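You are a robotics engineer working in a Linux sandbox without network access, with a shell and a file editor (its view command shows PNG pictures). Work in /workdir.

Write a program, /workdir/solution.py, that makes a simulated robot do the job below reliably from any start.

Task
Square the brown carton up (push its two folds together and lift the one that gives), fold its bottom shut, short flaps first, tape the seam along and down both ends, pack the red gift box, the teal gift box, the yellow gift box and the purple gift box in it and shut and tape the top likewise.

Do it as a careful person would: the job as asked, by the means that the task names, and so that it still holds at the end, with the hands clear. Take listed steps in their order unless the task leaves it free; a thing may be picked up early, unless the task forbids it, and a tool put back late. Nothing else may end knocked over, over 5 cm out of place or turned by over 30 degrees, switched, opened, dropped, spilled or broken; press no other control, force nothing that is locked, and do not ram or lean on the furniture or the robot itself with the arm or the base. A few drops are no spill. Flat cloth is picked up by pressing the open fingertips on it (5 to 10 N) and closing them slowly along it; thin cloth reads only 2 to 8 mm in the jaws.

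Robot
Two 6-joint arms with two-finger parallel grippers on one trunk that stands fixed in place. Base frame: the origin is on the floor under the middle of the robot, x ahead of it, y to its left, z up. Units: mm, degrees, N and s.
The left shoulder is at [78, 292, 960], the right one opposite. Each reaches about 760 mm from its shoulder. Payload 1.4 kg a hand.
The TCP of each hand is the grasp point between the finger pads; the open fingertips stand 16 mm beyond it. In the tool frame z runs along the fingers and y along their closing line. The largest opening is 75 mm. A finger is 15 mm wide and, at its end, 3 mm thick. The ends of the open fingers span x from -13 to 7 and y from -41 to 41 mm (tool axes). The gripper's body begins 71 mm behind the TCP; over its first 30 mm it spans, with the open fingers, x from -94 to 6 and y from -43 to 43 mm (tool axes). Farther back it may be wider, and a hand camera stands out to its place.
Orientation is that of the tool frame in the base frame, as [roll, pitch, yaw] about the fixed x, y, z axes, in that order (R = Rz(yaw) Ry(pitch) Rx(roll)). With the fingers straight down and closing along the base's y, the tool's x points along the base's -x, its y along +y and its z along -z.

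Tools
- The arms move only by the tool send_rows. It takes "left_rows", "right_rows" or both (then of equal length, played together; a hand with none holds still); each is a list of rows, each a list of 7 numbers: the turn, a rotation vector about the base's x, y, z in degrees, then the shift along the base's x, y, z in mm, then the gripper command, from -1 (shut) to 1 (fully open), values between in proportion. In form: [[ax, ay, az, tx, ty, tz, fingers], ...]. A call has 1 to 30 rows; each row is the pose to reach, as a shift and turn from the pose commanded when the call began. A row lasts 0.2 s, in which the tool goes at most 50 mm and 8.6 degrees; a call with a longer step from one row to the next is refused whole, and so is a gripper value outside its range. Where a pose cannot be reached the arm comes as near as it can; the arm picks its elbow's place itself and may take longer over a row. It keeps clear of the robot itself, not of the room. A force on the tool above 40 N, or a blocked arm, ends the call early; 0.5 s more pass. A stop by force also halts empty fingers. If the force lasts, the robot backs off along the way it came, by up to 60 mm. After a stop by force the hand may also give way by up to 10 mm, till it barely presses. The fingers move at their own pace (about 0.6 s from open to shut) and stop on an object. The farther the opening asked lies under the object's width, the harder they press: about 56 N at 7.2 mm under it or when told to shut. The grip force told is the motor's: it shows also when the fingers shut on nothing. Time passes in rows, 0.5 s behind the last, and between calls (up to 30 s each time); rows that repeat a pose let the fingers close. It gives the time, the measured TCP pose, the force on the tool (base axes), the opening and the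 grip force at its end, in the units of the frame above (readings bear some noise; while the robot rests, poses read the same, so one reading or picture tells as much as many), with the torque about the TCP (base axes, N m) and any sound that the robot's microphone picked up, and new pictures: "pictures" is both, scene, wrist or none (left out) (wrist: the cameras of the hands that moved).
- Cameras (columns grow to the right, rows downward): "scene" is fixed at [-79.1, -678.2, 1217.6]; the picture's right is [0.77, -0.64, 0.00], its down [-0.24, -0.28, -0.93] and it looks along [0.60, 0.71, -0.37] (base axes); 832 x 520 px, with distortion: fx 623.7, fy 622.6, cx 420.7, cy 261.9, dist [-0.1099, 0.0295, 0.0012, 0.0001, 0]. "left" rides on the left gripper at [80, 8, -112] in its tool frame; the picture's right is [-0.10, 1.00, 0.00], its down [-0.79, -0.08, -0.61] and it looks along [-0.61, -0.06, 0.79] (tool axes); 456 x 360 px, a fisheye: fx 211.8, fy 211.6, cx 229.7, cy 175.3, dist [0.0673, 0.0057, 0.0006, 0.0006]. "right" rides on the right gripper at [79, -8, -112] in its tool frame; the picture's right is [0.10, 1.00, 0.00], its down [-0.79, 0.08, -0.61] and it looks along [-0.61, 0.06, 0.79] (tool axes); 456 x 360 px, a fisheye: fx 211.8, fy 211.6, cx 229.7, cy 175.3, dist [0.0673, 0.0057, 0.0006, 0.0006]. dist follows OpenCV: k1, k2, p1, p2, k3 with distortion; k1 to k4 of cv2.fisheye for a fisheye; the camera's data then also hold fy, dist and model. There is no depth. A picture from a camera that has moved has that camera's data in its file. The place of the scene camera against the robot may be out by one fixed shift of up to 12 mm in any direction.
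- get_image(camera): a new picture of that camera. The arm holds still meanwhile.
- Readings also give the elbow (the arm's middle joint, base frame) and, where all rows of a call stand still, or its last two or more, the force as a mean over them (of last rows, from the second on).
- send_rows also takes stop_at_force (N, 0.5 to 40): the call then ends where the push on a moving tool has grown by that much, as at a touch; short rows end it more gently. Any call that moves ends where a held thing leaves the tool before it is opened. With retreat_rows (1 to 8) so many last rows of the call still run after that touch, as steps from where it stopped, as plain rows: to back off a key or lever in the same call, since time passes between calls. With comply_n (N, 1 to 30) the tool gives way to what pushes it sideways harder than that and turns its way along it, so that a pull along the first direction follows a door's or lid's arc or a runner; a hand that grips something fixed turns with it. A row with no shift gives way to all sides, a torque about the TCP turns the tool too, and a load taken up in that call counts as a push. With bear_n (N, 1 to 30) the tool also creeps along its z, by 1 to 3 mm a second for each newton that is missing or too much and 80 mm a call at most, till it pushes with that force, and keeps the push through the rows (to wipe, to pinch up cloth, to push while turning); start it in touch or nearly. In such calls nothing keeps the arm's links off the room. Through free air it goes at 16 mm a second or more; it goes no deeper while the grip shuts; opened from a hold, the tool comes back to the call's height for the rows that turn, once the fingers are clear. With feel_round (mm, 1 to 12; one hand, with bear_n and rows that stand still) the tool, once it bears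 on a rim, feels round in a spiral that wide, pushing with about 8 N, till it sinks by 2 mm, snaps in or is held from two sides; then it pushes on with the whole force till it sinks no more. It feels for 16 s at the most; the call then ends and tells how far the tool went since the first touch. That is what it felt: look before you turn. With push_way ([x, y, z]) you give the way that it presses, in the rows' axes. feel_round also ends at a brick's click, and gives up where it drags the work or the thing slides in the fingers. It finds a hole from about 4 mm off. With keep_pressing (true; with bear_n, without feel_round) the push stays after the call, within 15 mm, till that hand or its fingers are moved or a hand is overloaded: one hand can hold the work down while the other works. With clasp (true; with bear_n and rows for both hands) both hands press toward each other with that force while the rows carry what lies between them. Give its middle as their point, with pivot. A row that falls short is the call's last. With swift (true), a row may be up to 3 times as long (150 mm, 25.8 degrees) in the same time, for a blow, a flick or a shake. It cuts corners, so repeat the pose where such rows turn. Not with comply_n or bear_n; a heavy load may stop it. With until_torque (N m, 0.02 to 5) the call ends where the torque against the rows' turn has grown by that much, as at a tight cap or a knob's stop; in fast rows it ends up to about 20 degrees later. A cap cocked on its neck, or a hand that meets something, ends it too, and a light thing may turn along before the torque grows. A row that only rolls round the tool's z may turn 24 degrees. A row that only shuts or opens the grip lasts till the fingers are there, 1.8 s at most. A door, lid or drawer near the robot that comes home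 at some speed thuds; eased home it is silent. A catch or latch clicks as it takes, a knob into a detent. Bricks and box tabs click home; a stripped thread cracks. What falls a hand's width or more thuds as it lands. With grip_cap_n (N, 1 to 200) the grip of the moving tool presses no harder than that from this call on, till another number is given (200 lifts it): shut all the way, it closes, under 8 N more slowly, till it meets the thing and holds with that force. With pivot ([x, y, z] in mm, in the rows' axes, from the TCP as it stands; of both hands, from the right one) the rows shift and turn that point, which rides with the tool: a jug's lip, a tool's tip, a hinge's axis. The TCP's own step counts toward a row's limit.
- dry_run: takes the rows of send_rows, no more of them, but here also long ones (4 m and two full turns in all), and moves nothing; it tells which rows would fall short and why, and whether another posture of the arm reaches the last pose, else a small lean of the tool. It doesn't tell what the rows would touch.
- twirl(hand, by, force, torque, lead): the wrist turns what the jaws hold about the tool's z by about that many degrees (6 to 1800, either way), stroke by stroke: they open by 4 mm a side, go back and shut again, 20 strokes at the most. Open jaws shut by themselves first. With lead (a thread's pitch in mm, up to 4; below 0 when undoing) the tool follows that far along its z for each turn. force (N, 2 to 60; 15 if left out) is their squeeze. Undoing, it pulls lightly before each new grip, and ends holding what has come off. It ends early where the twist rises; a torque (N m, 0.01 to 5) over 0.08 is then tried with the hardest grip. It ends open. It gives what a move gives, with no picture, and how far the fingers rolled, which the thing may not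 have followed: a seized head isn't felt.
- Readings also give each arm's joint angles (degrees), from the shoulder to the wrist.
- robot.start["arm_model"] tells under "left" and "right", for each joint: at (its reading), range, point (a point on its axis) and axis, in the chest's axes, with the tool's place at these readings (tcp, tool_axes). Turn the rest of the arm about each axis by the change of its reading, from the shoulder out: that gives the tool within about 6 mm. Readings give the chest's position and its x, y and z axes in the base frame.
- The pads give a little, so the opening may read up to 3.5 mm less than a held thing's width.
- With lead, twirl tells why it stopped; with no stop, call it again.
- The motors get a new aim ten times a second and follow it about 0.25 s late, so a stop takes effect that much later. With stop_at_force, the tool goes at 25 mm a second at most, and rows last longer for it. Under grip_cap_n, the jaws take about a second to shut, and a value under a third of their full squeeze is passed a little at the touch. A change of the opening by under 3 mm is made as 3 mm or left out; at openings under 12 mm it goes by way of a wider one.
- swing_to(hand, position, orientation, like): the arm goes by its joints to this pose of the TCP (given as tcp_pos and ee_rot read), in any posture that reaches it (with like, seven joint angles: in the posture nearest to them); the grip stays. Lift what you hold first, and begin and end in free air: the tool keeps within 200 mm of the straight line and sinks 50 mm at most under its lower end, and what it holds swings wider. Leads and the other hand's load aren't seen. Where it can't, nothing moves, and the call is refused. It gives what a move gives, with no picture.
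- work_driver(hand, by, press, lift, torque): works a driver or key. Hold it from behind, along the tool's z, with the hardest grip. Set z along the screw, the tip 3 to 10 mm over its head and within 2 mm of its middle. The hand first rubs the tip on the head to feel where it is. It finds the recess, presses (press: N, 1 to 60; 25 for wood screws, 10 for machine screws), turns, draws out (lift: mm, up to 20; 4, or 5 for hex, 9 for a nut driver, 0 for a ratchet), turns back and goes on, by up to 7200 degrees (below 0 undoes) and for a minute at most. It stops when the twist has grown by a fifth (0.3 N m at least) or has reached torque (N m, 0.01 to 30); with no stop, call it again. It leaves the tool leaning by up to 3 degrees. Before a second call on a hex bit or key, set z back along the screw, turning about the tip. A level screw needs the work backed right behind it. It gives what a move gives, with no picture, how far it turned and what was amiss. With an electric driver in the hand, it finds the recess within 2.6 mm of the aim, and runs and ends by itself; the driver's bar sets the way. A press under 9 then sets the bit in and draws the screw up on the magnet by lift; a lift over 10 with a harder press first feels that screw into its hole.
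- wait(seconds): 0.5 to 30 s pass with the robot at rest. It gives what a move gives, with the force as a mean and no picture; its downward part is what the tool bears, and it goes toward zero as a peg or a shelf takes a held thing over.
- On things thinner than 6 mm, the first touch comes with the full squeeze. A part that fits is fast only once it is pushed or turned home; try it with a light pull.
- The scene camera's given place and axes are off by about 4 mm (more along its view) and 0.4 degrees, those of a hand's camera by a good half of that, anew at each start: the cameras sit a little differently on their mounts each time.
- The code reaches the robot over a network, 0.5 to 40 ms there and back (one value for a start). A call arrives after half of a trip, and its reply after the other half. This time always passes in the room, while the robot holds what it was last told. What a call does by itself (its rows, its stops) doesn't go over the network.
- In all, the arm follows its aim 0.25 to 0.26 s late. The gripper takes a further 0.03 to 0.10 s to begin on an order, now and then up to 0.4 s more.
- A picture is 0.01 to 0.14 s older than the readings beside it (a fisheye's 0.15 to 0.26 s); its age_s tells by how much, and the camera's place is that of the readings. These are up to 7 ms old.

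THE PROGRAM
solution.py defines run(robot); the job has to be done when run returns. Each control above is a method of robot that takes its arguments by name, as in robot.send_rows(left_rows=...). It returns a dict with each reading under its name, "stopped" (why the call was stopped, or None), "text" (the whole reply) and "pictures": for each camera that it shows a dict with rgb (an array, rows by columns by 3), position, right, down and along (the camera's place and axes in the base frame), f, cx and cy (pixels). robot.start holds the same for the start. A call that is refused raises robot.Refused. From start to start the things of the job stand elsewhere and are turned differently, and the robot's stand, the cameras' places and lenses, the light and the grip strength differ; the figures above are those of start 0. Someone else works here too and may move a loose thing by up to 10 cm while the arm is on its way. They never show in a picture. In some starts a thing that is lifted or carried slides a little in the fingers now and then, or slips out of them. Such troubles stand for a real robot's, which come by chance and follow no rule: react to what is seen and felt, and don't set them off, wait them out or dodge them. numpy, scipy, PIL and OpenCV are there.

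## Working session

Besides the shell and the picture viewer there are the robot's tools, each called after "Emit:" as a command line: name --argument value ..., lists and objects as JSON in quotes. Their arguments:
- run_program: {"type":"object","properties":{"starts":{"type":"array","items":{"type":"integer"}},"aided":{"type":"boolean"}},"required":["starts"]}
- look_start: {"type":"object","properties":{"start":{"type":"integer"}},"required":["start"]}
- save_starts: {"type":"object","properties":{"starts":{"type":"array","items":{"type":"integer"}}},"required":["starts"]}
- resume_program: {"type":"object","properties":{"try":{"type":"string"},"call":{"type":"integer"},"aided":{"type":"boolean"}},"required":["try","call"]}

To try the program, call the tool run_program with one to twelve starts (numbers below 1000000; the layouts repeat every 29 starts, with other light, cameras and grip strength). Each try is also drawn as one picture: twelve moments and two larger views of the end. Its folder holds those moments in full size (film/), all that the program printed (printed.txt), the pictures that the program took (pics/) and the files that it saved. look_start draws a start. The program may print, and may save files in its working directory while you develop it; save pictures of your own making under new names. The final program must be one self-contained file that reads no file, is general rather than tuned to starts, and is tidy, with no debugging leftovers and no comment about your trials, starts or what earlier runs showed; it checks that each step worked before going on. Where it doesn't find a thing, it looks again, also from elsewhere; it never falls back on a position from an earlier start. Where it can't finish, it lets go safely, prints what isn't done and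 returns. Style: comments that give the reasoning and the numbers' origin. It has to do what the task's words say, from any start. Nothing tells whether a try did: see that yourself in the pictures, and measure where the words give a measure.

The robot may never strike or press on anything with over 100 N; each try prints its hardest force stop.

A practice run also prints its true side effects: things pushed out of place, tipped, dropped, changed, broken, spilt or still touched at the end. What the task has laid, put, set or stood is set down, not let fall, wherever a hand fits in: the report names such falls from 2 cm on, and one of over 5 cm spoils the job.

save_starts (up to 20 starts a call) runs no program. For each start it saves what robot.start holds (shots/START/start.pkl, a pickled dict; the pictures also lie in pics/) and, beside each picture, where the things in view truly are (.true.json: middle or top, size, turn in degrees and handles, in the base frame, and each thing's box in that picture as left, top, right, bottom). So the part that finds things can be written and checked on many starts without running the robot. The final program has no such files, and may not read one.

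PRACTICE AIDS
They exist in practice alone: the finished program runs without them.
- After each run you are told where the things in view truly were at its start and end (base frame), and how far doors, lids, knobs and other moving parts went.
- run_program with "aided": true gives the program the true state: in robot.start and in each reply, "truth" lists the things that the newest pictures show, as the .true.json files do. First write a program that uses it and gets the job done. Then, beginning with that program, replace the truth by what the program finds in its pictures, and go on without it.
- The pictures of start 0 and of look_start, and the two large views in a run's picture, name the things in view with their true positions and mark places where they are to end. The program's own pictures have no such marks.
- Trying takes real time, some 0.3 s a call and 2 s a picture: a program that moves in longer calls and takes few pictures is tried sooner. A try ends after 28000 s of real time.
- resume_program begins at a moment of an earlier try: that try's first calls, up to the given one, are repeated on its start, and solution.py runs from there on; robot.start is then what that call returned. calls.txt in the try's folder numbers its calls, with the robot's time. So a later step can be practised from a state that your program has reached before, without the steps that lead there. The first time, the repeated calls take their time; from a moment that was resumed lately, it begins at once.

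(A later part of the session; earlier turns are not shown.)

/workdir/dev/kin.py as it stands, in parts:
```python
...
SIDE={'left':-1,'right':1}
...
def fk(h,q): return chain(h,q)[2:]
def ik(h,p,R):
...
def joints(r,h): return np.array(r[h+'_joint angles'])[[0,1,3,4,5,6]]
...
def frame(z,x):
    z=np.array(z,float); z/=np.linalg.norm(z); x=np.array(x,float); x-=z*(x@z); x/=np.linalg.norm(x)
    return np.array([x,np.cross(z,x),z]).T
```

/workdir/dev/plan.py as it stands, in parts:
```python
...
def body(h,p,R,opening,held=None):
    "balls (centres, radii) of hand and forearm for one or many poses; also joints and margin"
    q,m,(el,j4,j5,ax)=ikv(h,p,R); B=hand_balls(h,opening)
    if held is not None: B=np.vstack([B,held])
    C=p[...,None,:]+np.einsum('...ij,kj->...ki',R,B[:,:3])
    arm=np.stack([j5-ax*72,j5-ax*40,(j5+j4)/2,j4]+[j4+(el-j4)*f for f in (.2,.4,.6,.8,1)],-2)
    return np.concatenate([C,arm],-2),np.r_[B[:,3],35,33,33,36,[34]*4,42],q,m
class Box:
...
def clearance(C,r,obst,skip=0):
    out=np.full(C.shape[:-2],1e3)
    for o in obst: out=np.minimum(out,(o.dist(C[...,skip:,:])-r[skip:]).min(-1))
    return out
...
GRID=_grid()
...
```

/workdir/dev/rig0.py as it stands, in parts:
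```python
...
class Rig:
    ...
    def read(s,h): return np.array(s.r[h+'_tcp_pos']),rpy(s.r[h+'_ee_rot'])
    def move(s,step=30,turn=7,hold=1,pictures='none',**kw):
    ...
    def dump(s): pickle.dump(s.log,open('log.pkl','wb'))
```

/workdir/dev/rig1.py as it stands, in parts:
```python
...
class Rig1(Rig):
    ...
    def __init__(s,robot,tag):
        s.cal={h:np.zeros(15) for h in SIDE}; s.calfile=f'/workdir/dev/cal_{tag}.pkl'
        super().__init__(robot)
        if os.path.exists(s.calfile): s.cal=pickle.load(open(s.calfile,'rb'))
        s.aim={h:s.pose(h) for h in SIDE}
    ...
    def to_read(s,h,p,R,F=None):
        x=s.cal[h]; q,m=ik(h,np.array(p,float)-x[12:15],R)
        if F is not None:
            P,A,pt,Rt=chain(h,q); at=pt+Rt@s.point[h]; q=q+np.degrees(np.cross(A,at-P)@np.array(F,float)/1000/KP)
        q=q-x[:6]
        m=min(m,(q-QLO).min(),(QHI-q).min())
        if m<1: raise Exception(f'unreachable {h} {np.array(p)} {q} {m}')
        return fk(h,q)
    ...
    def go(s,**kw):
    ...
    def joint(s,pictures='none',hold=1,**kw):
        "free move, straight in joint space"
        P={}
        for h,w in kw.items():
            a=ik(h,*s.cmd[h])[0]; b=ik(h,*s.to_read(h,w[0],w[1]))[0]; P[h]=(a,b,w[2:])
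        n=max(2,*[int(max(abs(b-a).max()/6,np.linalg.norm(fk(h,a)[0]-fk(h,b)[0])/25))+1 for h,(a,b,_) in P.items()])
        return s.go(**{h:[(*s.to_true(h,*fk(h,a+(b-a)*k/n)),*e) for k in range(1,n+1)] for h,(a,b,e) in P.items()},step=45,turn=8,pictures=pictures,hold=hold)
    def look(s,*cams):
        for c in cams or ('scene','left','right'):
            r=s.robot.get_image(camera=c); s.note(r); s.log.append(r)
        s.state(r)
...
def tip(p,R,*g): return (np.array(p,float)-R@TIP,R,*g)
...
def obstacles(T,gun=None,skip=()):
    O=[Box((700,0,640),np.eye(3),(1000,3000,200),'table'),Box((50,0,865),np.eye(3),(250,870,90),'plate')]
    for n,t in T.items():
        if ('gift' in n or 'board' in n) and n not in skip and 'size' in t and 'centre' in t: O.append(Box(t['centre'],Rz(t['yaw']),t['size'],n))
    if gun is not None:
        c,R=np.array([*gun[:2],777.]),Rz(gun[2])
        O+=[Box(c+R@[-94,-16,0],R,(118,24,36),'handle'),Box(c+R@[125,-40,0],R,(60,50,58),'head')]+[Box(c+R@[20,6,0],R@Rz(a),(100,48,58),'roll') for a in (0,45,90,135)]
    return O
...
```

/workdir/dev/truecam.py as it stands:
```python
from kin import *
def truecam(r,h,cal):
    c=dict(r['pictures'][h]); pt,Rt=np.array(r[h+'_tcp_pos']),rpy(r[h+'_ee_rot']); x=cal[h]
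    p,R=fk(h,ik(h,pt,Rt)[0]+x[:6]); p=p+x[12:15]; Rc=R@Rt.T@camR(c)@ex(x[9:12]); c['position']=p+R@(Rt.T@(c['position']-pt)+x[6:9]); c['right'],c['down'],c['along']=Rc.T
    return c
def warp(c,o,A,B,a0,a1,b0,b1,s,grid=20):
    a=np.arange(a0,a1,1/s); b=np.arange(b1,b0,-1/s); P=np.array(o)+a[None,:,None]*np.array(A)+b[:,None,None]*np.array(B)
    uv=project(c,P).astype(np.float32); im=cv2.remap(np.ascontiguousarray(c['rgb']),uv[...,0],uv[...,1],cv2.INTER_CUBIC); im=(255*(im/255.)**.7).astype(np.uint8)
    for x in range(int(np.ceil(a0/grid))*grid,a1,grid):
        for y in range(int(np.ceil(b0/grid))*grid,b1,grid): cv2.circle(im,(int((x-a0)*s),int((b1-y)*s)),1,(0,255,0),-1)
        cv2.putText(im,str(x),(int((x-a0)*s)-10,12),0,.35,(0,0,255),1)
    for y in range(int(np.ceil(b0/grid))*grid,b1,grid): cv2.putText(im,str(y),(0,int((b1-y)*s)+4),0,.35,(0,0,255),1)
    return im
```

View /workdir/dev/z.png

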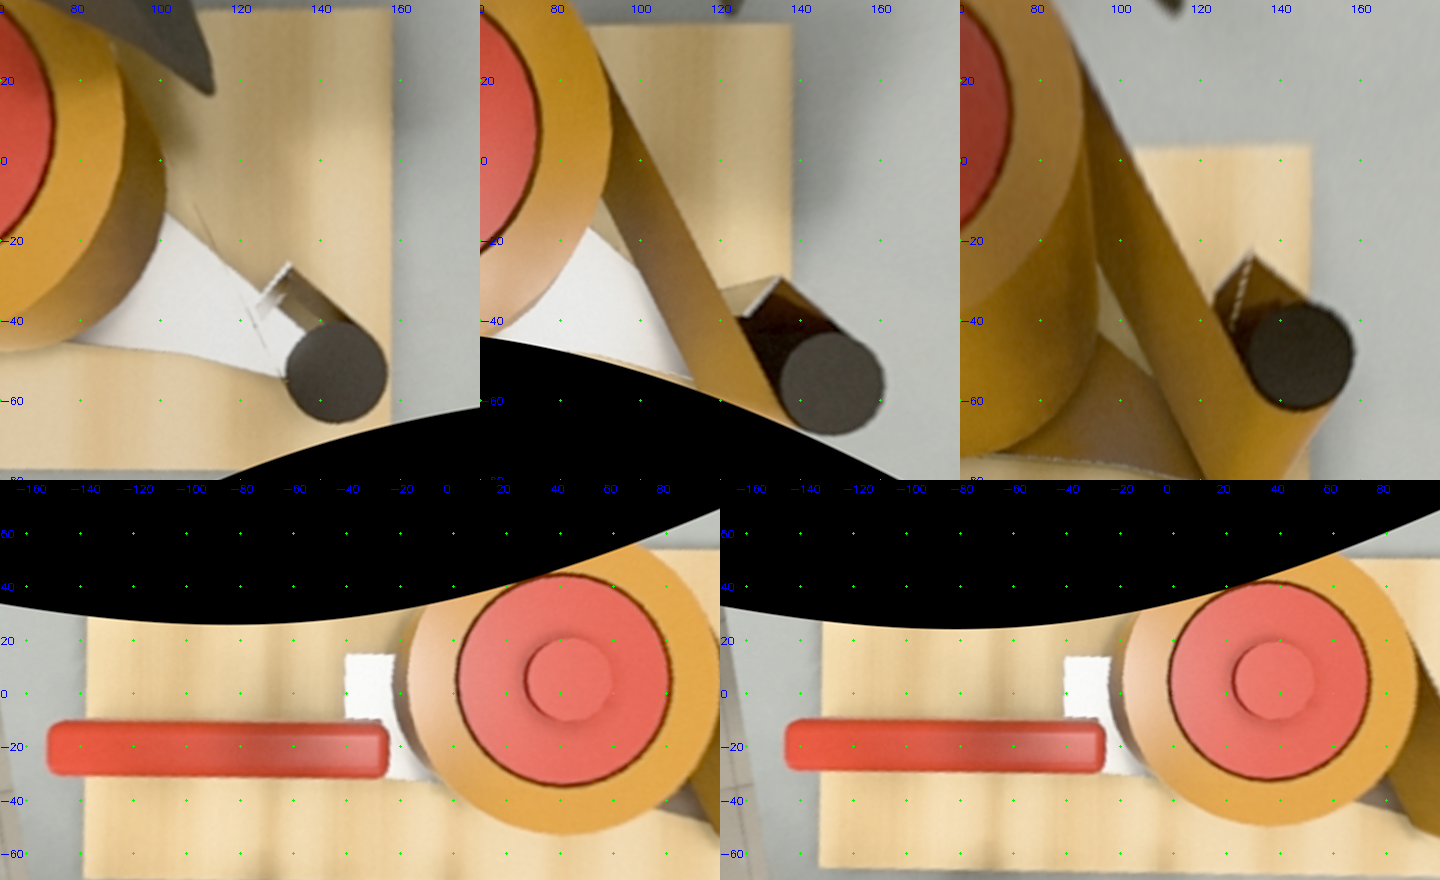

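```bash
cd /workdir
cat > solution.py <<'EOF'
import sys; sys.path.insert(0,'/workdir/dev')
from rig1 import *
def run(robot):
    g=Rig1(robot,'none'); rng=np.random.default_rng(0); D=[]
    for k in range(14):
        W={}
        for h in SIDE:
            while True:
                R=GRID[rng.integers(len(GRID))]; p=np.array([rng.uniform(280,560),-SIDE[h]*rng.uniform(200,450),rng.uniform(930,1150)])
                C,r,q,m=body(h,p,R,75)
                if m>15 and R[2,2]<-.2 and (C[:,2]-r).min()>905 and (C[:,0]+r).max()<600 and (-SIDE[h]*C[:,1]-r).min()>60 and abs(q[5])<80: break
            W[h]=(p,R)
        for j in range(4):
            prev={h:ik(h,*g.cmd[h])[0] for h in SIDE}
            if j==0: g.joint(**W,hold=1)
            elif j==1: g.move(**{h:g.cmd[h] for h in SIDE},hold=3)
            else: g.move(**{h:fk(h,prev[h]+rng.normal(0,1.5,6)) for h in SIDE},hold=1)
            D+=[(h,j,prev[h],ik(h,*g.cmd[h])[0],joints(g.r,h),ik(h,*g.read(h))[0]) for h in SIDE]
    pickle.dump(D,open('D.pkl','wb'))
EOF
```

```text
(no output)
```

Emit:
run_program --starts '[4,13]'

```text
start 4: the program ran to its end; ended at 97 s after 56 calls; force stops 1, the hardest at 40 N; side effects: none; picture: runs/018_start4/film.png
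truly, at the start (base frame, mm): red gift box middle [628.0, 74.0, 786.0], turned 102.0 degrees; brown carton inside top [488.0, -131.0, 818.0], turned -92.0 degrees; teal gift box middle [612.0, 173.0, 786.0], turned 95.0 degrees; yellow gift box middle [529.0, 58.0, 786.0], turned 97.0 degrees; purple gift box middle [513.0, 156.0, 786.0], turned 104.0 degrees; brown carton left bottom flap middle [450.0, -94.0, 748.0], turned to 0.0 degrees (shut 90.0, open 0.0); brown carton front bottom flap middle [444.0, -129.0, 742.0], turned to 0.0 degrees (shut 90.0, open 0.0); gift board middle [570.0, 115.0, 744.0], turned 99.0 degrees; brown carton back bottom flap middle [438.0, -279.0, 751.0], turned to 0.0 degrees (shut 90.0, open 0.0); brown carton left wall middle [534.0, -98.0, 748.0], turned to 2.0 degrees (shut 90.0, open 0.0); brown carton right bottom flap middle [440.0, -314.0, 744.0], turned to -0.0 degrees (shut 90.0, open 0.0); brown carton back wall middle [527.0, -283.0, 751.0], turned to 178.0 degrees (shut 90.0, open 0.0); brown carton left top flap middle [619.0, -101.0, 748.0], turned to 0.0 degrees (shut 90.0, open 0.0); brown carton right wall middle [525.0, -318.0, 744.0], turned to 2.0 degrees (shut 90.0, open 0.0)
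truly, at the end (base frame, mm): red gift box middle [628.0, 74.0, 786.0], turned 102.0 degrees; brown carton inside top [488.0, -131.0, 818.0], turned -92.0 degrees; teal gift box middle [612.0, 173.0, 786.0], turned 95.0 degrees; yellow gift box middle [529.0, 58.0, 786.0], turned 97.0 degrees; purple gift box middle [513.0, 156.0, 786.0], turned 104.0 degrees; brown carton back bottom flap middle [438.0, -279.0, 751.0], turned to 0.0 degrees (shut 90.0, open 0.0); brown carton right bottom flap middle [440.0, -314.0, 744.0], turned to -0.0 degrees (shut 90.0, open 0.0); brown carton back wall middle [527.0, -283.0, 751.0], turned to 178.0 degrees (shut 90.0, open 0.0); brown carton right wall middle [525.0, -318.0, 744.0], turned to 2.0 degrees (shut 90.0, open 0.0); brown carton front bottom flap middle [444.0, -129.0, 742.0], turned to 0.0 degrees (shut 90.0, open 0.0); brown carton left bottom flap middle [450.0, -94.0, 748.0], turned to 0.0 degrees (shut 90.0, open 0.0); brown carton back top flap middle [615.0, -286.0, 751.0], turned to 0.0 degrees (shut 90.0, open 0.0); brown carton right top flap middle [610.0, -321.0, 744.0], turned to -0.0 degrees (shut 90.0, open 0.0); brown carton left wall middle [534.0, -98.0, 748.0], turned to 2.0 degrees (shut 90.0, open 0.0)
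truly, parts that move: brown carton left bottom flap turns from 90 (shut) to 0 (open) degrees: 0 at the start, 0 to 0 on the way, 0 at the end; brown carton front bottom flap turns from 90 (shut) to 0 (open) degrees: 0 at the start, 0 to 0 on the way, 0 at the end; brown carton back bottom flap turns from 90 (shut) to 0 (open) degrees: 0 at the start, 0 to 0 on the way, 0 at the end; brown carton left wall turns from 90 (shut) to 0 (open) degrees: 2 at the start, 2 to 2 on the way, 2 at the end; brown carton right bottom flap turns from 90 (shut) to 0 (open) degrees: -0 at the start, -0 to -0 on the way, -0 at the end; brown carton back wall turns from 90 (shut) to 0 (open) degrees: 178 at the start, 178 to 178 on the way, 178 at the end; brown carton left top flap turns from 90 (shut) to 0 (open) degrees: 0 at the start, 0 to 0 on the way, 0 at the end; brown carton right wall turns from 90 (shut) to 0 (open) degrees: 2 at the start, 2 to 2 on the way, 2 at the end
STOPPED stopped in row 15 (left hand): the arm was blocked (forearm on something outside); the commanded pose is now the measured one
STOPPED stopped in row 15 (left hand): the arm was blocked (forearm on something outside); the commanded pose is now the measured one
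STOPPED stopped in row 14 (left hand): the force on the tool passed its limit at 40 N (the readings are from after the stop); the commanded pose is now the measured one
STOPPED stopped in row 23 (left hand): the arm was blocked (hand on something outside); the commanded pose is now the measured one

start 13: the program ran to its end; ended at 96 s after 56 calls; force stops 1, the hardest at 40 N; side effects: none; picture: runs/018_start13/film.png
truly, at the start (base frame, mm): red gift box middle [582.0, 63.0, 786.0], turned 108.0 degrees; brown carton inside top [475.0, -165.0, 818.0], turned -90.0 degrees; teal gift box middle [557.0, 160.0, 786.0], turned 100.0 degrees; yellow gift box middle [485.0, 38.0, 786.0], turned 102.0 degrees; purple gift box middle [460.0, 135.0, 786.0], turned 110.0 degrees; brown carton left bottom flap middle [435.0, -130.0, 748.0], turned to 0.0 degrees (shut 90.0, open 0.0); brown carton front bottom flap middle [431.0, -165.0, 742.0], turned to 0.0 degrees (shut 90.0, open 0.0); brown carton back bottom flap middle [431.0, -315.0, 751.0], turned to 0.0 degrees (shut 90.0, open 0.0); gift board middle [521.0, 99.0, 744.0], turned 105.0 degrees; brown carton left wall middle [520.0, -130.0, 748.0], turned to 2.0 degrees (shut 90.0, open 0.0); brown carton right bottom flap middle [435.0, -350.0, 744.0], turned to -0.0 degrees (shut 90.0, open 0.0); brown carton back wall middle [520.0, -315.0, 751.0], turned to 178.0 degrees (shut 90.0, open 0.0); brown carton right wall middle [520.0, -350.0, 744.0], turned to 2.0 degrees (shut 90.0, open 0.0); brown carton left top flap middle [605.0, -130.0, 748.0], turned to 0.0 degrees (shut 90.0, open 0.0); brown carton front top flap middle [609.0, -165.0, 742.0], turned to 0.0 degrees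 (shut 90.0, open 0.0); brown carton back top flap middle [609.0, -315.0, 751.0], turned to 0.0 degrees (shut 90.0, open 0.0)
truly, at the end (base frame, mm): red gift box middle [582.0, 63.0, 786.0], turned 108.0 degrees; brown carton inside top [475.0, -165.0, 818.0], turned -90.0 degrees; teal gift box middle [557.0, 160.0, 786.0], turned 100.0 degrees; yellow gift box middle [485.0, 38.0, 786.0], turned 102.0 degrees; purple gift box middle [460.0, 135.0, 786.0], turned 110.0 degrees; brown carton back bottom flap middle [431.0, -315.0, 751.0], turned to 0.0 degrees (shut 90.0, open 0.0); brown carton right bottom flap middle [435.0, -350.0, 744.0], turned to -0.0 degrees (shut 90.0, open 0.0); brown carton back wall middle [520.0, -315.0, 751.0], turned to 178.0 degrees (shut 90.0, open 0.0); brown carton right wall middle [520.0, -350.0, 744.0], turned to 2.0 degrees (shut 90.0, open 0.0); brown carton front bottom flap middle [431.0, -165.0, 742.0], turned to 0.0 degrees (shut 90.0, open 0.0); brown carton left bottom flap middle [435.0, -130.0, 748.0], turned to 0.0 degrees (shut 90.0, open 0.0); brown carton back top flap middle [609.0, -315.0, 751.0], turned to 0.0 degrees (shut 90.0, open 0.0); brown carton left wall middle [520.0, -130.0, 748.0], turned to 2.0 degrees (shut 90.0, open 0.0); brown carton right top flap middle [605.0, -350.0, 744.0], turned to -0.0 degrees (shut 90.0, open 0.0); red tape gun middle [554.0, -525.0, 777.0], turned 0.0 degrees; brown carton front top flap middle [609.0, -165.0, 742.0], turned to 0.0 degrees (shut 90.0, open 0.0)
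truly, parts that move: brown carton left bottom flap turns from 90 (shut) to 0 (open) degrees: 0 at the start, 0 to 0 on the way, 0 at the end; brown carton front bottom flap turns from 90 (shut) to 0 (open) degrees: 0 at the start, 0 to 0 on the way, 0 at the end; brown carton back bottom flap turns from 90 (shut) to 0 (open) degrees: 0 at the start, 0 to 0 on the way, 0 at the end; brown carton left wall turns from 90 (shut) to 0 (open) degrees: 2 at the start, 2 to 2 on the way, 2 at the end; brown carton right bottom flap turns from 90 (shut) to 0 (open) degrees: -0 at the start, -0 to -0 on the way, -0 at the end; brown carton back wall turns from 90 (shut) to 0 (open) degrees: 178 at the start, 178 to 178 on the way, 178 at the end; brown carton right wall turns from 90 (shut) to 0 (open) degrees: 2 at the start, 2 to 2 on the way, 2 at the end; brown carton left top flap turns from 90 (shut) to 0 (open) degrees: 0 at the start, 0 to 0 on the way, 0 at the end
STOPPED stopped in row 15 (left hand): the arm was blocked (forearm on something outside); the commanded pose is now the measured one
STOPPED stopped in row 15 (left hand): the arm was blocked (forearm on something outside); the commanded pose is now the measured one
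STOPPED stopped in row 13 (left hand): the force on the tool passed its limit at 40 N (the readings are from after the stop); the commanded pose is now the measured one
STOPPED stopped in row 22 (left hand): the arm was blocked (hand on something outside); the commanded pose is now the measured one
```

```bash
cd /workdir/dev; python3 - <<'EOF'
from plan import *
np.set_printoptions(precision=1,suppress=True,linewidth=200)
for st in (4,13):
    D=pickle.load(open(f'../runs/018_start{st}/D.pkl','rb'))
    for k,(h,j,prev,cmd,q,q2) in enumerate(D):
        if j==0 and abs(cmd-q2).max()<1e-3:
            p,R=fk(h,q); C,r,_,_=body(h,p,R,75); print(st,k//8,h,p,'max y',(C[:,1]+r).max(),'min y',(C[:,1]-r).min(),'x',(C[:,0]+r).max(),(C[:,0]-r).min(),'z',(C[:,2]+r).max(),(C[:,2]-r).min())
    for h in SIDE:
        E=[(j,np.sign(cmd-prev),cmd-q2,cmd) for hh,j,prev,cmd,q,q2 in D if hh==h and abs(cmd-q2).max()>1e-3]
        print(st,h)
        for e in E[:12]: print(e[0],e[1].astype(int),np.array2string(e[2],precision=2),e[3])
    
EOF
```

```text
4 0 left [ 421.2  293.  1067.9] max y 449.46746094489475 min y 255.76402670439097 x 497.26325795692964 97.18739225082686 z 1310.4574183394848 1030.9945798315587
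4 0 right [ 381.5 -263.6  961. ] max y -223.51410082037265 min y -399.15536026752306 x 437.60390450900104 -7.060590085983733 z 1261.989246795223 938.8049225872849
4 5 left [ 441.4  312.7 1061.8] max y 451.25139112714953 min y 256.17248747272964 x 470.0728414444863 12.81049690061866 z 1264.7400335952034 1023.6378110741869
4 5 right [ 547.4 -348.8 1039.4] max y -295.918623049688 min y -507.1513680927817 x 575.1200879188395 107.76595282797376 z 1254.4644555742414 995.4284762337825
4 7 left [391.5 374.6 992.9] max y 446.7643346357732 min y 263.95295101719466 x 473.42006330637247 54.352505161687105 z 1266.7895025991438 974.8013513216506
4 7 right [ 420.2 -278.   995.2] max y -181.52091165979908 min y -340.5309658183712 x 475.09070289669984 25.61089828750474 z 1265.70692698996 982.0132876557155
4 10 left [ 448.1  325.4 1106.3] max y 455.28360443751234 min y 238.91755482735414 x 468.7018880170556 -23.67967516749394 z 1262.5998356523505 1038.4178079123942
4 10 right [ 368.1 -321.1  953.9] max y -206.71675293282752 min y -404.36007012941906 x 466.9444825463573 59.13243447626263 z 1265.1496239124492 929.496092198922
4 left
1 [0 0 0 0 0 0] [-0.02 -0.05  0.07 -0.07  0.02  0.1 ] [-15.9  13.5  77.   72.8  55.2  17.7]
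2 [ 1  1 -1  1  1  1] [ 0.23  0.15  0.08 -0.16  0.13  0.38] [-13.9  14.5  73.7  72.9  56.2  19.2]
3 [ 1  1 -1 -1 -1 -1] [ 0.13  0.21 -0.46 -0.06 -0.29 -0.29] [-10.9  14.8  72.7  72.4  54.6  17.3]
0 [ 1 -1  1 -1  1  1] [ 0.14 -0.16  0.06 -0.05  0.19  0.2 ] [ 1.  -3.  84.6 62.9 89.  48.5]
1 [0 0 0 0 0 0] [ 0.1  -0.16  0.06 -0.04  0.16  0.16] [ 1.  -3.  84.6 62.9 89.  48.5]
2 [-1  1  1  1  1  1] [-0.11  0.08  0.5  -0.06  0.15  0.39] [-0.2 -0.9 85.7 64.2 90.7 49.7]
3 [ 1 -1 -1 -1  1  1] [ 0.03 -0.59 -0.01 -0.4  -0.03  0.44] [ 0.2 -1.7 84.2 62.6 91.1 50.2]
0 [-1 -1  1 -1 -1 -1] [ 0.01 -0.12  0.26 -0.25 -0.12 -0.09] [-14.4 -17.  138.1   9.1  67.5 -20. ]
1 [0 0 0 0 0 0] [ 0.01 -0.12  0.24 -0.23 -0.12 -0.09] [-14.4 -17.  138.1   9.1  67.5 -20. ]
2 [ 1  1 -1 -1 -1 -1] [ 0.37  0.17 -0.42 -0.23  0.06  0.14] [-10.3 -15.5 137.    7.1  66.1 -20. ]
3 [-1 -1 -1  1 -1 -1] [ 0.19 -0.2  -0.4   0.07 -0.03 -0.06] [-10.6 -16.3 132.6   7.3  64.4 -21.5]
0 [ 1 -1 -1  1  1 -1] [ 0.2   0.07 -0.47  0.46  0.59 -0.08] [ 42.  -20.5 119.1  42.8 144.8 -79.8]
4 right
1 [0 0 0 0 0 0] [-0.04  0.03  0.01 -0.01 -0.05  0.01] [-11.7 -10.1 129.2  25.5  45.3 -31.7]
2 [-1  1 -1 -1  1  1] [-0.49 -0.11  0.04 -0.45 -0.07 -0.06] [-12.6  -7.4 127.2  24.5  46.7 -31.6]
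3 [ 1  1  1 -1  1 -1] [ 0.03  0.1   0.47 -0.29  0.01 -0.37] [-11.7  -6.5 129.1  23.4  49.2 -32. ]
0 [ 1 -1 -1 -1  1  1] [ 0.1  -0.46  0.13 -0.99  0.13  0.24] [-10.5 -12.4 112.6   4.4  67.3 -19.3]
1 [0 0 0 0 0 0] [-0.12 -0.41  0.12 -0.94 -0.08  0.2 ] [-10.5 -12.4 112.6   4.4  67.3 -19.3]
2 [ 1  1 -1 -1 -1 -1] [-0.12 -0.21 -0.13 -0.31 -0.51 -0.37] [ -9.2 -12.3 110.5   4.2  66.1 -21.4]
3 [ 1 -1  1  1  1 -1] [ 0.13 -0.2   0.68 -0.1   0.25 -0.36] [ -7.2 -12.3 112.    6.3  67.9 -24.9]
0 [-1 -1  1  1 -1  1] [-0.19 -0.58  0.34  0.31  0.07  0.06] [-43.9 -37.7 124.6  39.6  55.6  58.8]
1 [0 0 0 0 0 0] [-0.19 -0.58  0.34  0.31  0.07  0.06] [-43.9 -37.7 124.6  39.6  55.6  58.8]
2 [ 1 -1 -1  1  1 -1] [-0.36 -0.28 -0.58  0.69  0.09 -0.44] [-43.9 -38.8 122.6  41.8  56.3  58.2]
3 [-1  1 -1 -1  1  1] [-0.37 -0.32  0.05 -0.77  0.13  0.21] [-44.8 -37.7 120.9  39.6  57.2  59.3]
0 [ 1  1 -1 -1  1 -1] [ 0.09 -0.24  0.88 -1.75  0.3  -1.64] [ 24.2  21.6 104.5  22.3 159.7   9. ]
13 0 left [ 404.   272.4 1078.5] max y 438.6602175452376 min y 235.09287103163166 x 487.33817621568727 88.03817310960977 z 1313.936014962872 1040.0725049355697
13 0 right [ 380.  -314.3  957.5] max y -241.89395744065035 min y -448.9011779432983 x 417.2590688717301 -21.07618825702278 z 1258.4889676793787 919.4762113382086
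13 5 left [ 437.8  312.9 1058.8] max y 441.72572229575695 min y 254.29875428681265 x 466.05825016985324 6.676024501807149 z 1264.032184033309 1022.4026029371023
13 5 right [ 544.7 -346.1 1047.9] max y -287.71609311891854 min y -491.4760914226022 x 572.1032186344282 93.82653243699119 z 1258.8128318472807 1004.2588287085786
13 7 left [ 393.   364.3 1008.5] max y 440.026214564732 min y 261.92750098168034 x 473.85769470525685 49.53186161667611 z 1281.1222778004042 991.7088214265393
13 7 right [ 427.6 -284.2  996.5] max y -192.62921165298857 min y -360.90873209127886 x 487.58368522411314 36.70748904773214 z 1265.9963811533207 980.0636792394147
13 10 left [ 461.1  326.  1102.3] max y 446.661554277597 min y 242.7477992934298 x 482.9300639560747 -19.004612644454454 z 1262.2211472369745 1026.3438147991094
13 10 right [ 362.9 -321.3  954.3] max y -205.64547372529063 min y -401.74615670033376 x 458.48889700347206 51.28938236099964 z 1265.6619102966251 928.9792522752279
13 left
1 [0 0 0 0 0 0] [ 0.01  0.01 -0.17  0.17  0.09 -0.15] [-14.8  11.4  78.8  75.2  50.6  15.7]
2 [ 1  1 -1  1  1  1] [ 0.8   0.5  -0.7   0.12  0.4   0.02] [-12.8  12.4  75.5  75.2  51.6  17.2]
3 [ 1  1 -1 -1 -1 -1] [ 0.72  0.52 -0.8   0.31 -0.14 -0.5 ] [-9.8 12.6 74.6 74.7 50.  15.3]
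0 [ 1 -1  1 -1  1  1] [ 0.78 -0.06  0.02 -0.1   0.27  0.31] [ 1.  -3.  84.6 62.9 89.  48.5]
1 [0 0 0 0 0 0] [ 0.76 -0.06  0.02 -0.1   0.26  0.29] [ 1.  -3.  84.6 62.9 89.  48.5]
2 [-1  1  1  1  1  1] [ 0.33  0.83 -0.59  0.88  0.29  0.04] [-0.2 -0.9 85.7 64.2 90.7 49.7]
3 [ 1 -1 -1 -1  1  1] [ 0.57  0.1  -0.76  0.1   0.08  0.28] [ 0.2 -1.7 84.2 62.6 91.1 50.2]
0 [-1 -1  1 -1 -1 -1] [ 0.76 -0.27  0.03  0.16  0.69 -0.15] [-14.4 -17.  138.1   9.1  67.5 -20. ]
1 [0 0 0 0 0 0] [ 0.72 -0.25 -0.02  0.22  0.59 -0.24] [-14.4 -17.  138.1   9.1  67.5 -20. ]
2 [ 1  1 -1 -1 -1 -1] [ 1.39  0.24 -0.87  0.49  0.98  0.16] [-10.3 -15.5 137.    7.1  66.1 -20. ]
3 [-1 -1 -1  1 -1 -1] [ 0.93 -0.22 -0.68  0.63  0.74 -0.18] [-10.6 -16.3 132.6   7.3  64.4 -21.5]
0 [ 1 -1 -1  1  1 -1] [ 0.98  0.73 -0.68  0.92  1.4   0.51] [ 42.  -20.5 119.1  42.8 144.8 -79.8]
13 right
1 [0 0 0 0 0 0] [-0.06 -0.04  0.02 -0.04  0.03  0.02] [-22.3 -13.8 136.4  17.9  39.3 -45. ]
2 [-1  1 -1 -1  1  1] [-0.27 -0.15  0.41 -0.84  0.06  0.23] [-23.2 -11.1 134.4  16.9  40.7 -44.9]
3 [ 1  1  1 -1  1 -1] [ 0.17 -0.04  0.59 -0.85  0.36  0.24] [-22.3 -10.2 136.4  15.8  43.2 -45.4]
0 [ 1 -1 -1 -1  1  1] [-0.1  -0.54  0.4  -1.1  -0.06  0.21] [-10.5 -12.4 112.6   4.4  67.3 -19.3]
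1 [0 0 0 0 0 0] [-0.1  -0.56  0.39 -1.07 -0.07  0.21] [-10.5 -12.4 112.6   4.4  67.3 -19.3]
2 [ 1  1 -1 -1 -1 -1] [-0.08 -0.43  0.14 -0.96 -0.7  -0.21] [ -9.2 -12.3 110.5   4.2  66.1 -21.4]
3 [ 1 -1  1  1  1 -1] [ 0.04 -0.37  0.69 -0.19  0.05 -0.64] [ -7.2 -12.3 112.    6.3  67.9 -24.9]
0 [-1 -1  1  1 -1  1] [-0.15 -0.56  0.41  0.02  0.03  0.55] [-43.9 -37.7 124.6  39.6  55.6  58.8]
1 [0 0 0 0 0 0] [-0.15 -0.56  0.41  0.02  0.03  0.55] [-43.9 -37.7 124.6  39.6  55.6  58.8]
2 [ 1 -1 -1  1  1 -1] [ 0.13 -0.08 -0.51  0.42  0.63 -0.07] [-43.9 -38.8 122.6  41.8  56.3  58.2]
3 [-1  1 -1 -1  1  1] [ 0.01  0.16 -0.41 -0.26  0.93  0.06] [-44.8 -37.7 120.9  39.6  57.2  59.3]
0 [ 1  1 -1 -1  1 -1] [ 0.12  0.19  0.53 -2.11  0.48 -1.72] [ 24.2  21.6 104.5  22.3 159.7   9. ]
```

View /workdir/runs/018_start13/film.png

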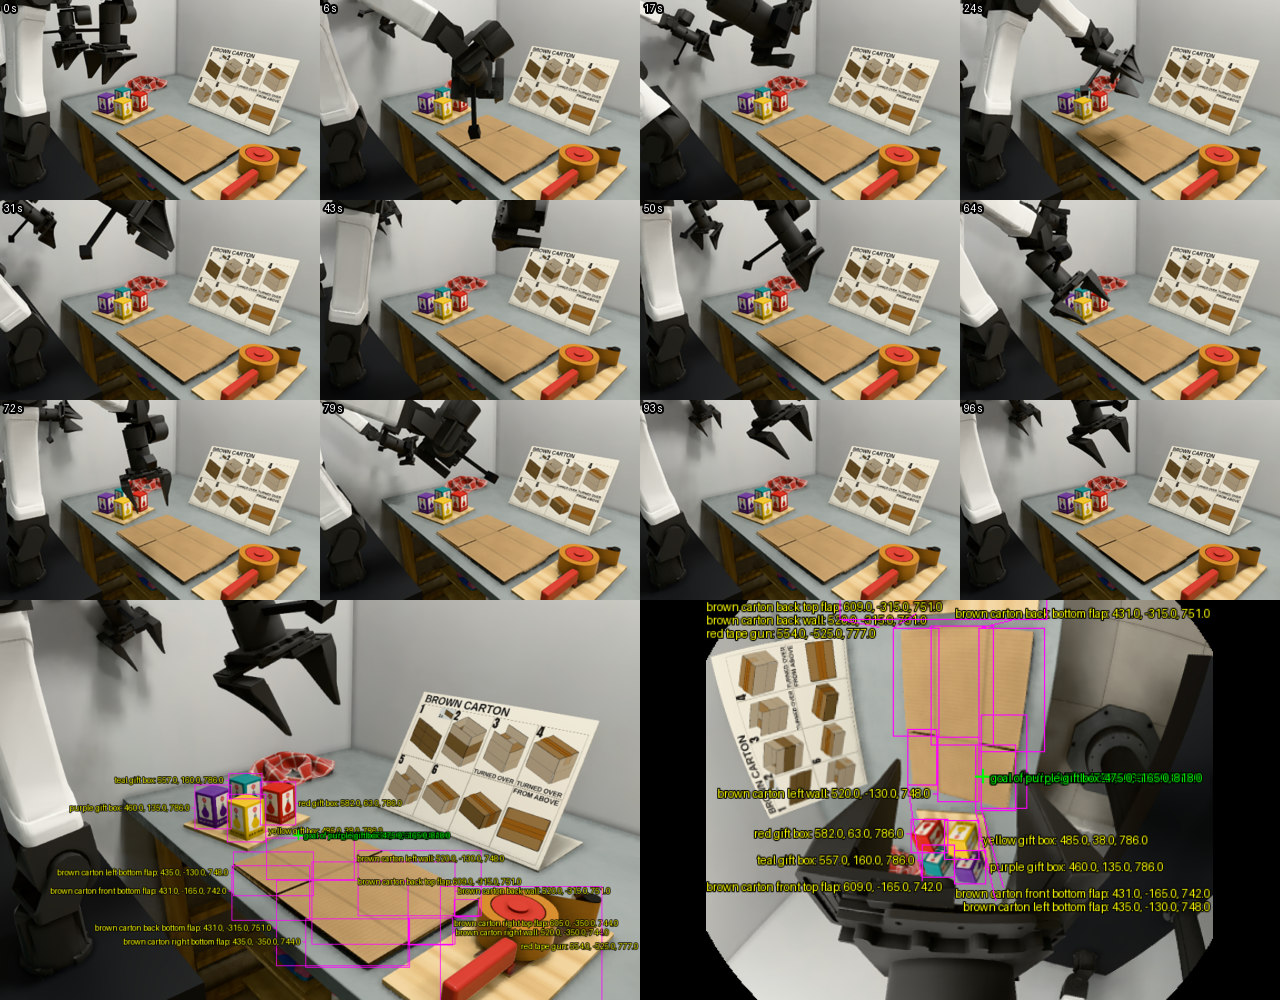

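```bash
cd /workdir
python3 - <<'EOF'
s=open('dev/rig1.py').read()
s=s.replace("'plate')]","'plate'),Box((400,530,1000),np.eye(3),(2000,200,2000),'wall')]")
s=s.replace("        q=q-x[:6]\n","        q=q-x[:6]+s.corr[h]\n")
s=s.replace("s.cal={h:np.zeros(15) for h in SIDE};","s.cal={h:np.zeros(15) for h in SIDE}; s.corr={h:np.zeros(6) for h in SIDE};")
s=s.replace("        P={}\n        for h,w in kw.items():\n","        P={}\n        for h,w in kw.items():\n            s.corr[h]=np.zeros(6)\n")
s=s.replace("    def look(s,*cams):","""    def settle(s,n=2,**kw):
        for k in range(n):
            for h,w in kw.items(): s.corr[h]=s.corr[h]+.9*(ik(h,w[0]-s.cal[h][12:15],w[1])[0]-s.cal[h][:6]-ik(h,*s.read(h))[0])
            s.go(**kw)
    def look(s,*cams):""")
open('dev/rig1.py','w').write(s)
EOF
cat > solution.py <<'EOF'
import sys; sys.path.insert(0,'/workdir/dev')
from rig1 import *
o=np.array([402.43,-151.05,0]); Rc=Rz(-83.6); W=lambda u,v,z:o+Rc@[u,v,z]; U=Rc[:,0]; V=Rc[:,1]
beta=35; cb,sb=np.cos(np.radians(beta)),np.sin(np.radians(beta))
Rt=frame((sb,0,-cb),(-cb,0,-sb)); pt=np.array([-62,-17,-6.])-[141,-50,0]   # tool in the gun frame (origin roller)
def tool(P,d,n,al):
    c,s=np.cos(np.radians(al)),np.sin(np.radians(al)); X=-(d*c+n*s); Y=n*c-d*s; Rg=np.array([X,Y,np.cross(X,Y)]).T
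    return P+Rg@pt,Rg@Rt
PATH=[(90,800,55),(90,765,55),(50,765,60),(0,765,65),(-40,765,75),(-40,765,100),(-40,765,125),(-40,765,140),(-40,765,150),(-45,775,155),(-60,800,150),(-60,840,130)]
def run(robot):
    g=Rig1(robot,20); g.gun=True
    Rg=Rz(-10); c=np.array([460,-529,777.])+Rg@[141,-50,0]; p,R=c+Rg@pt,Rg@Rt
    RL=frame((.3,-.5,-1),(-1,0,0))
    g.joint(right=(p+60*Z,R,.5),left=tip(W(-10,0,800),RL,-1)); g.settle(right=(p+60*Z,R,.5))
    g.go(right=(p,R,.5),step=12,left=tip(W(-10,0,748),RL,-1,-10*Z)); g.settle(1,right=(p,R,.5)); g.look('right')
    g.go(right=(p,R,-1),hold=5); g.go(right=(p+40*Z,R,-1),step=8); g.look('right','scene')
    g.go(right=(p+200*Z,R,-1),step=20); g.look('right')
    g.point=dict(g.point,right=Rt.T@-pt); g.loc=lambda p:Rc.T@(p-o)
    w=tool(W(190,90,850),-V,Z,55); g.joint(right=(*w,-1)); g.settle(right=w); g.look('right','scene')
    for k,(v,z,al) in enumerate(PATH):
        g.go(right=(*tool(W(190,v,z),-V,Z,al),-1,-4*Z*(z<770)),step=8,turn=4); g.look('right','scene')
    g.dump()
if __name__=='__main__':
    Rg=Rz(-10); c=np.array([460,-529,777.])+Rg@[141,-50,0]; C,r,q,m=body('right',c+Rg@pt,Rg@Rt,50); print(q,m,clearance(C,r,obstacles({})))
    for v,z,al in PATH: C,r,q,m=body('right',*tool(W(190,v,z),-V,Z,al),20); print(q,m,clearance(C,r,obstacles({})))
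EOF
python3 solution.py
```

```text
[-38.98  30.59 122.6   -4.68  73.87 -24.4 ] 52.400141600488226 17.351023424243067
[-29.63  39.22  79.11  86.34  31.13  21.26] 1.6583975322226223 193.53360224472635
[-29.63  41.75  83.14  79.79  31.13  21.26] 8.213413512623717 158.53360224472635
[-31.31  38.9   86.26  83.74  34.57  20.99] 4.260209307527788 165.85454446847245
[-34.06  35.02  91.61  87.1   38.69  19.81] 0.9002422263231011 158.7079049897777
[-33.56  35.78  88.39  92.48  43.68  26.07] -4.483228519980003 162.5011336184751
[-24.39  63.83  40.78 117.18  49.26  48.28] -29.177960191975444 162.72869632760307
[-19.06  85.7   13.76 134.64  53.26  63.93] -46.643531564551125 120.67755744555723
[-17.19  91.67  13.76 137.79  54.91  71.68] -59.13804993166883 68.96353113070506
[-16.38  95.82  13.76 140.12  55.74  76.45] -72.24848739273165 24.980001062041765
[-16.27  97.13  13.76 142.16  56.26  78.7 ] -75.19660459979002 12.017388909777992
[-17.13  92.88  13.76 143.23  56.45  76.14] -61.796607405367695 59.90408794765983
[-19.22  80.38  13.76 143.25  54.61  66.02] -55.245728551691485 134.9998467638525
```

```bash
cd /workdir; cat > dev/gunkin.py <<'EOF'
from rig1 import *
def grasp(beta,typ,x=-62):
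    cb,sb=np.cos(np.radians(beta)),np.sin(np.radians(beta))
    return frame((sb,0,-cb),typ*np.array([cb,0,sb])),np.array([x,-17,-6.])-[141,-50,0]
def tool(G,P,d,n,al):
    Rt,pt=G; c,s=np.cos(np.radians(al)),np.sin(np.radians(al)); X=-(d*c+n*s); Y=n*c-d*s; Rg=np.array([X,Y,np.cross(X,Y)]).T
    return P+Rg@pt,Rg@Rt
EOF
cd dev; python3 - <<'EOF'
from gunkin import *
O=obstacles({})
for beta in (-15,0,15,30):
  G=grasp(beta,-1); out=[]
  for az in range(90,360,15):
    d=Rz(az)[:,0]; best=(-99,)
    for x in (340,400,460):
      for y in (-200,-280,-360):
        m=99
        for t,al in ((-60,45),(0,60),(60,75),(60,110),(60,150)):
            C,r,q,mm=body('right',*tool(G,np.array([x,y,765.])+d*t,d,Z,al),20); m=min(m,mm,clearance(C,r,O))
        best=max(best,(round(m),x,y))
    if best[0]>-5: out.append((az,best))
  print(beta,out)
EOF
```

```text
-15 []
0 []
15 [(135, (0, 400, -360)), (150, (-2, 340, -280)), (165, (-1, 340, -200))]
30 []
```

```bash
cd /workdir/dev; cat > gs.py <<'EOF'
from gunkin import *
O=obstacles({})
K=[(-123,-55,-3),(-123,0,-3),(-110,13,5),(0,13,30),(110,13,58),(123,0,58),(123,-55,60),(123,-55,25)]
def score(G,c,az,H,h='right'):
    d=Rz(az)[:,0]; W=[tool(G,np.array([*c,H+z])+d*t,d,Z,90-ph) for t,z,ph in K]
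    C,r,q,m=body(h,np.array([w[0] for w in W]),np.array([w[1] for w in W]),20); return min(m.min(),clearance(C,r,O).min())
for typ,betas in ((-1,(0,20,35,50)),(1,(-20,0,20))):
  for beta in betas:
    G=grasp(beta,typ); print('type',typ,'beta',beta)
    for cy in (-100,-200):
      row=[]
      for cx in (400,450,500,550,600):
        s=[(min(score(G,(cx,cy),az,921),score(G,(cx,cy),az,845)),az) for az in range(0,360,10)]; ok=[a for m,a in s if m>4]
        row.append(f'{cx}:{max(s)[0]:.0f}@{max(s)[1]}'+(f'[{ok[0]}-{ok[-1]}]' if ok else ''))
      print('  ',cy,*row)
EOF
python3 gs.py
```

```text
type -1 beta 0
   -100 400:-59@150 450:-59@160 500:-59@180 550:-59@180 600:-59@180
   -200 400:-59@130 450:-59@140 500:-59@170 550:-59@170 600:-59@170
type -1 beta 20
   -100 400:-44@190 450:-34@160 500:-24@160 550:-29@160 600:-31@150
   -200 400:-43@130 450:-33@140 500:-31@140 550:-21@150 600:-30@140
type -1 beta 35
   -100 400:-40@170 450:-40@170 500:-29@160 550:-30@150 600:-34@140
   -200 400:-40@160 450:-36@140 500:-22@150 550:-28@140 600:-35@130
type -1 beta 50
   -100 400:-39@180 450:-34@160 500:-36@150 550:-42@140 600:-48@130
   -200 400:-31@170 450:-37@160 500:-37@140 550:-43@140 600:-44@130
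type 1 beta -20
   -100 400:-40@90 450:-24@100 500:-13@110 550:-5@120 600:3@110
   -200 400:-39@90 450:-25@100 500:-15@110 550:-9@110 600:-1@100
type 1 beta 0
   -100 400:7@90[80-90] 450:16@90[90-100] 500:27@100[90-110] 550:33@110[100-120] 600:35@110[100-130]
   -200 400:9@90[90-90] 450:18@90[70-100] 500:26@90[80-110] 550:29@90[80-120] 600:34@100[90-120]
type 1 beta 20
   -100 400:-6@100 450:18@110[110-120] 500:29@120[110-140] 550:23@120[110-130] 600:3@120
   -200 400:12@100[90-100] 450:22@110[90-120] 500:32@120[90-130] 550:32@110[100-120] 600:13@110[100-110]
```

```bash
cd /workdir
cat > solution.py <<'EOF'
import sys; sys.path.insert(0,'/workdir/dev')
from gunkin import *
o=np.array([402.43,-151.05,0]); Rc=Rz(-83.6); W=lambda u,v,z:o+Rc@[u,v,z]; U=Rc[:,0]; V=Rc[:,1]
A=grasp(0,-1,-62); B=grasp(12,1,-47)
def lying(G,turn):
    R0=Rz(-10); c=np.array([460,-529,777.])+R0@[36.5,7.5,0]; Rg=Rz(-10+turn); return c+Rg@(G[1]+[104.5,-57.5,0]),Rg@G[0]
PATH=[(245,800,55),(245,765,55),(215,765,60),(170,765,65),(110,765,75),(110,765,100),(110,765,125),(110,765,140),(110,765,150),(105,772,155),(90,800,150),(90,840,130)]
RL=frame((.3,-.6,-1),(-1,0,0))
def run(robot):
    g=Rig1(robot,20); g.gun=True
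    p,R=lying(A,0)
    g.joint(right=(p+60*Z,R,.3),left=tip(W(-70,0,800),RL,-1)); g.settle(1,right=(p+60*Z,R,.3))
    g.go(right=(p,R,.3),step=12,left=tip(W(-70,0,748),RL,-1,-10*Z)); g.settle(1,right=(p,R,.3))
    g.go(right=(p,R,-1),hold=5); g.go(right=(p+25*Z,R,-1),step=8); g.look('right')
    g.go(right=[(lying(A,a)[0]+25*Z,lying(A,a)[1]) for a in (10,20,30,40)],turn=4); p,R=lying(A,40)
    g.go(right=(p,R,-1),step=5); g.go(right=(p,R,.3),hold=3); g.go(right=(p+80*Z,R,.3)); g.look('right')
    p,R=lying(B,40)
    g.joint(right=(p+70*Z,R,.3)); g.settle(1,right=(p+70*Z,R,.3))
    g.go(right=(p,R,.3),step=12); g.settle(1,right=(p,R,.3)); g.look('right')
    g.go(right=(p,R,-1),hold=5); g.go(right=(p+40*Z,R,-1),step=8); g.look('right','scene')
    g.go(right=(p+200*Z,R,-1),step=20); g.look('right')
    g.point=dict(g.point,right=B[0].T@-B[1]); g.loc=lambda p:Rc.T@(p-o)
    w=tool(B,W(245,85,850),-U,Z,55); g.joint(right=(*w,-1)); g.settle(right=w); g.look('right','scene')
    for k,(u,z,al) in enumerate(PATH):
        g.go(right=(*tool(B,W(u,85,z),-U,Z,al),-1,-4*Z*(z<770)),step=8,turn=4); g.look('right','scene')
    g.dump()
if __name__=='__main__':
    for G,t in ((A,0),(A,40),(B,40)): C,r,q,m=body('right',*lying(G,t),50); print(q,m,clearance(C,r,obstacles({})))
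    L=body('left',*tip(W(-70,0,748),RL),0); print(L[2:])
    for u,z,al in PATH: C,r,q,m=body('right',*tool(B,W(u,85,z),-U,Z,al),20); print(q,m,clearance(C,r,obstacles({})),(np.linalg.norm(C[:,None]-L[0],axis=-1)-r[:,None]-L[1]).min())
EOF
python3 solution.py
```

```text
[-32.6   51.11  79.64  49.25  90.   -22.6 ] 38.75016121198214 15.0
[-34.49  60.14  62.16  57.7   90.   -64.49] 22.670153089390453 15.0
[-46.76  52.27  80.71  44.23  78.32 103.52] 14.476411529478284 15.284081190460483
(array([40.67, 46.58, 99.43,  2.24, 77.55, 48.24]), np.float64(68.79594734469106))
[  4.48   4.08 143.28 -47.51  94.96 -34.74] 31.722386911029616 139.14392069175534 174.49327647213985
[  4.48  11.65 146.14 -57.95  94.96 -34.74] 28.855444529657206 112.80402087389825 163.39407993815942
[  6.21   9.16 145.41 -54.14  95.79 -29.49] 29.594040753623915 120.10191705721951 158.42161820659317
[ 10.7    7.39 144.47 -50.86  99.27 -23.69] 30.525424198889226 125.73509278971568 141.11884489157148
[ 13.5    5.38 143.08 -46.69 100.04 -13.24] 31.921070088677197 134.21560259532365 131.99291431468407
[ -8.56   8.67 141.95 -48.28  73.29   6.62] 33.04628372163836 122.75193638086273 225.08570502136644
[-24.95  27.16 135.1  -59.84  52.36  27.94] 28.15862359775418 85.01366664258899 278.92322909029537
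[-30.94  42.01 128.18 -69.09  43.96  42.58] 18.908250117710878 54.40167590030512 290.2255223736757
[-33.53  52.61 122.42 -75.72  40.02  53.39] 12.27782481832142 31.907313062349886 293.24929468601954
[-33.88  56.32 120.66 -78.96  39.09  59.25] 9.035377087863907 27.286745890701127 289.7303085362186
[-31.16  44.05 127.69 -72.86  42.35  53.96] 15.139408910011895 66.90731306234989 280.6113983995685
[-24.47  15.5  132.79 -46.63  51.94  33.37] 41.37286448492182 147.02043947762095 272.03009605177675
```

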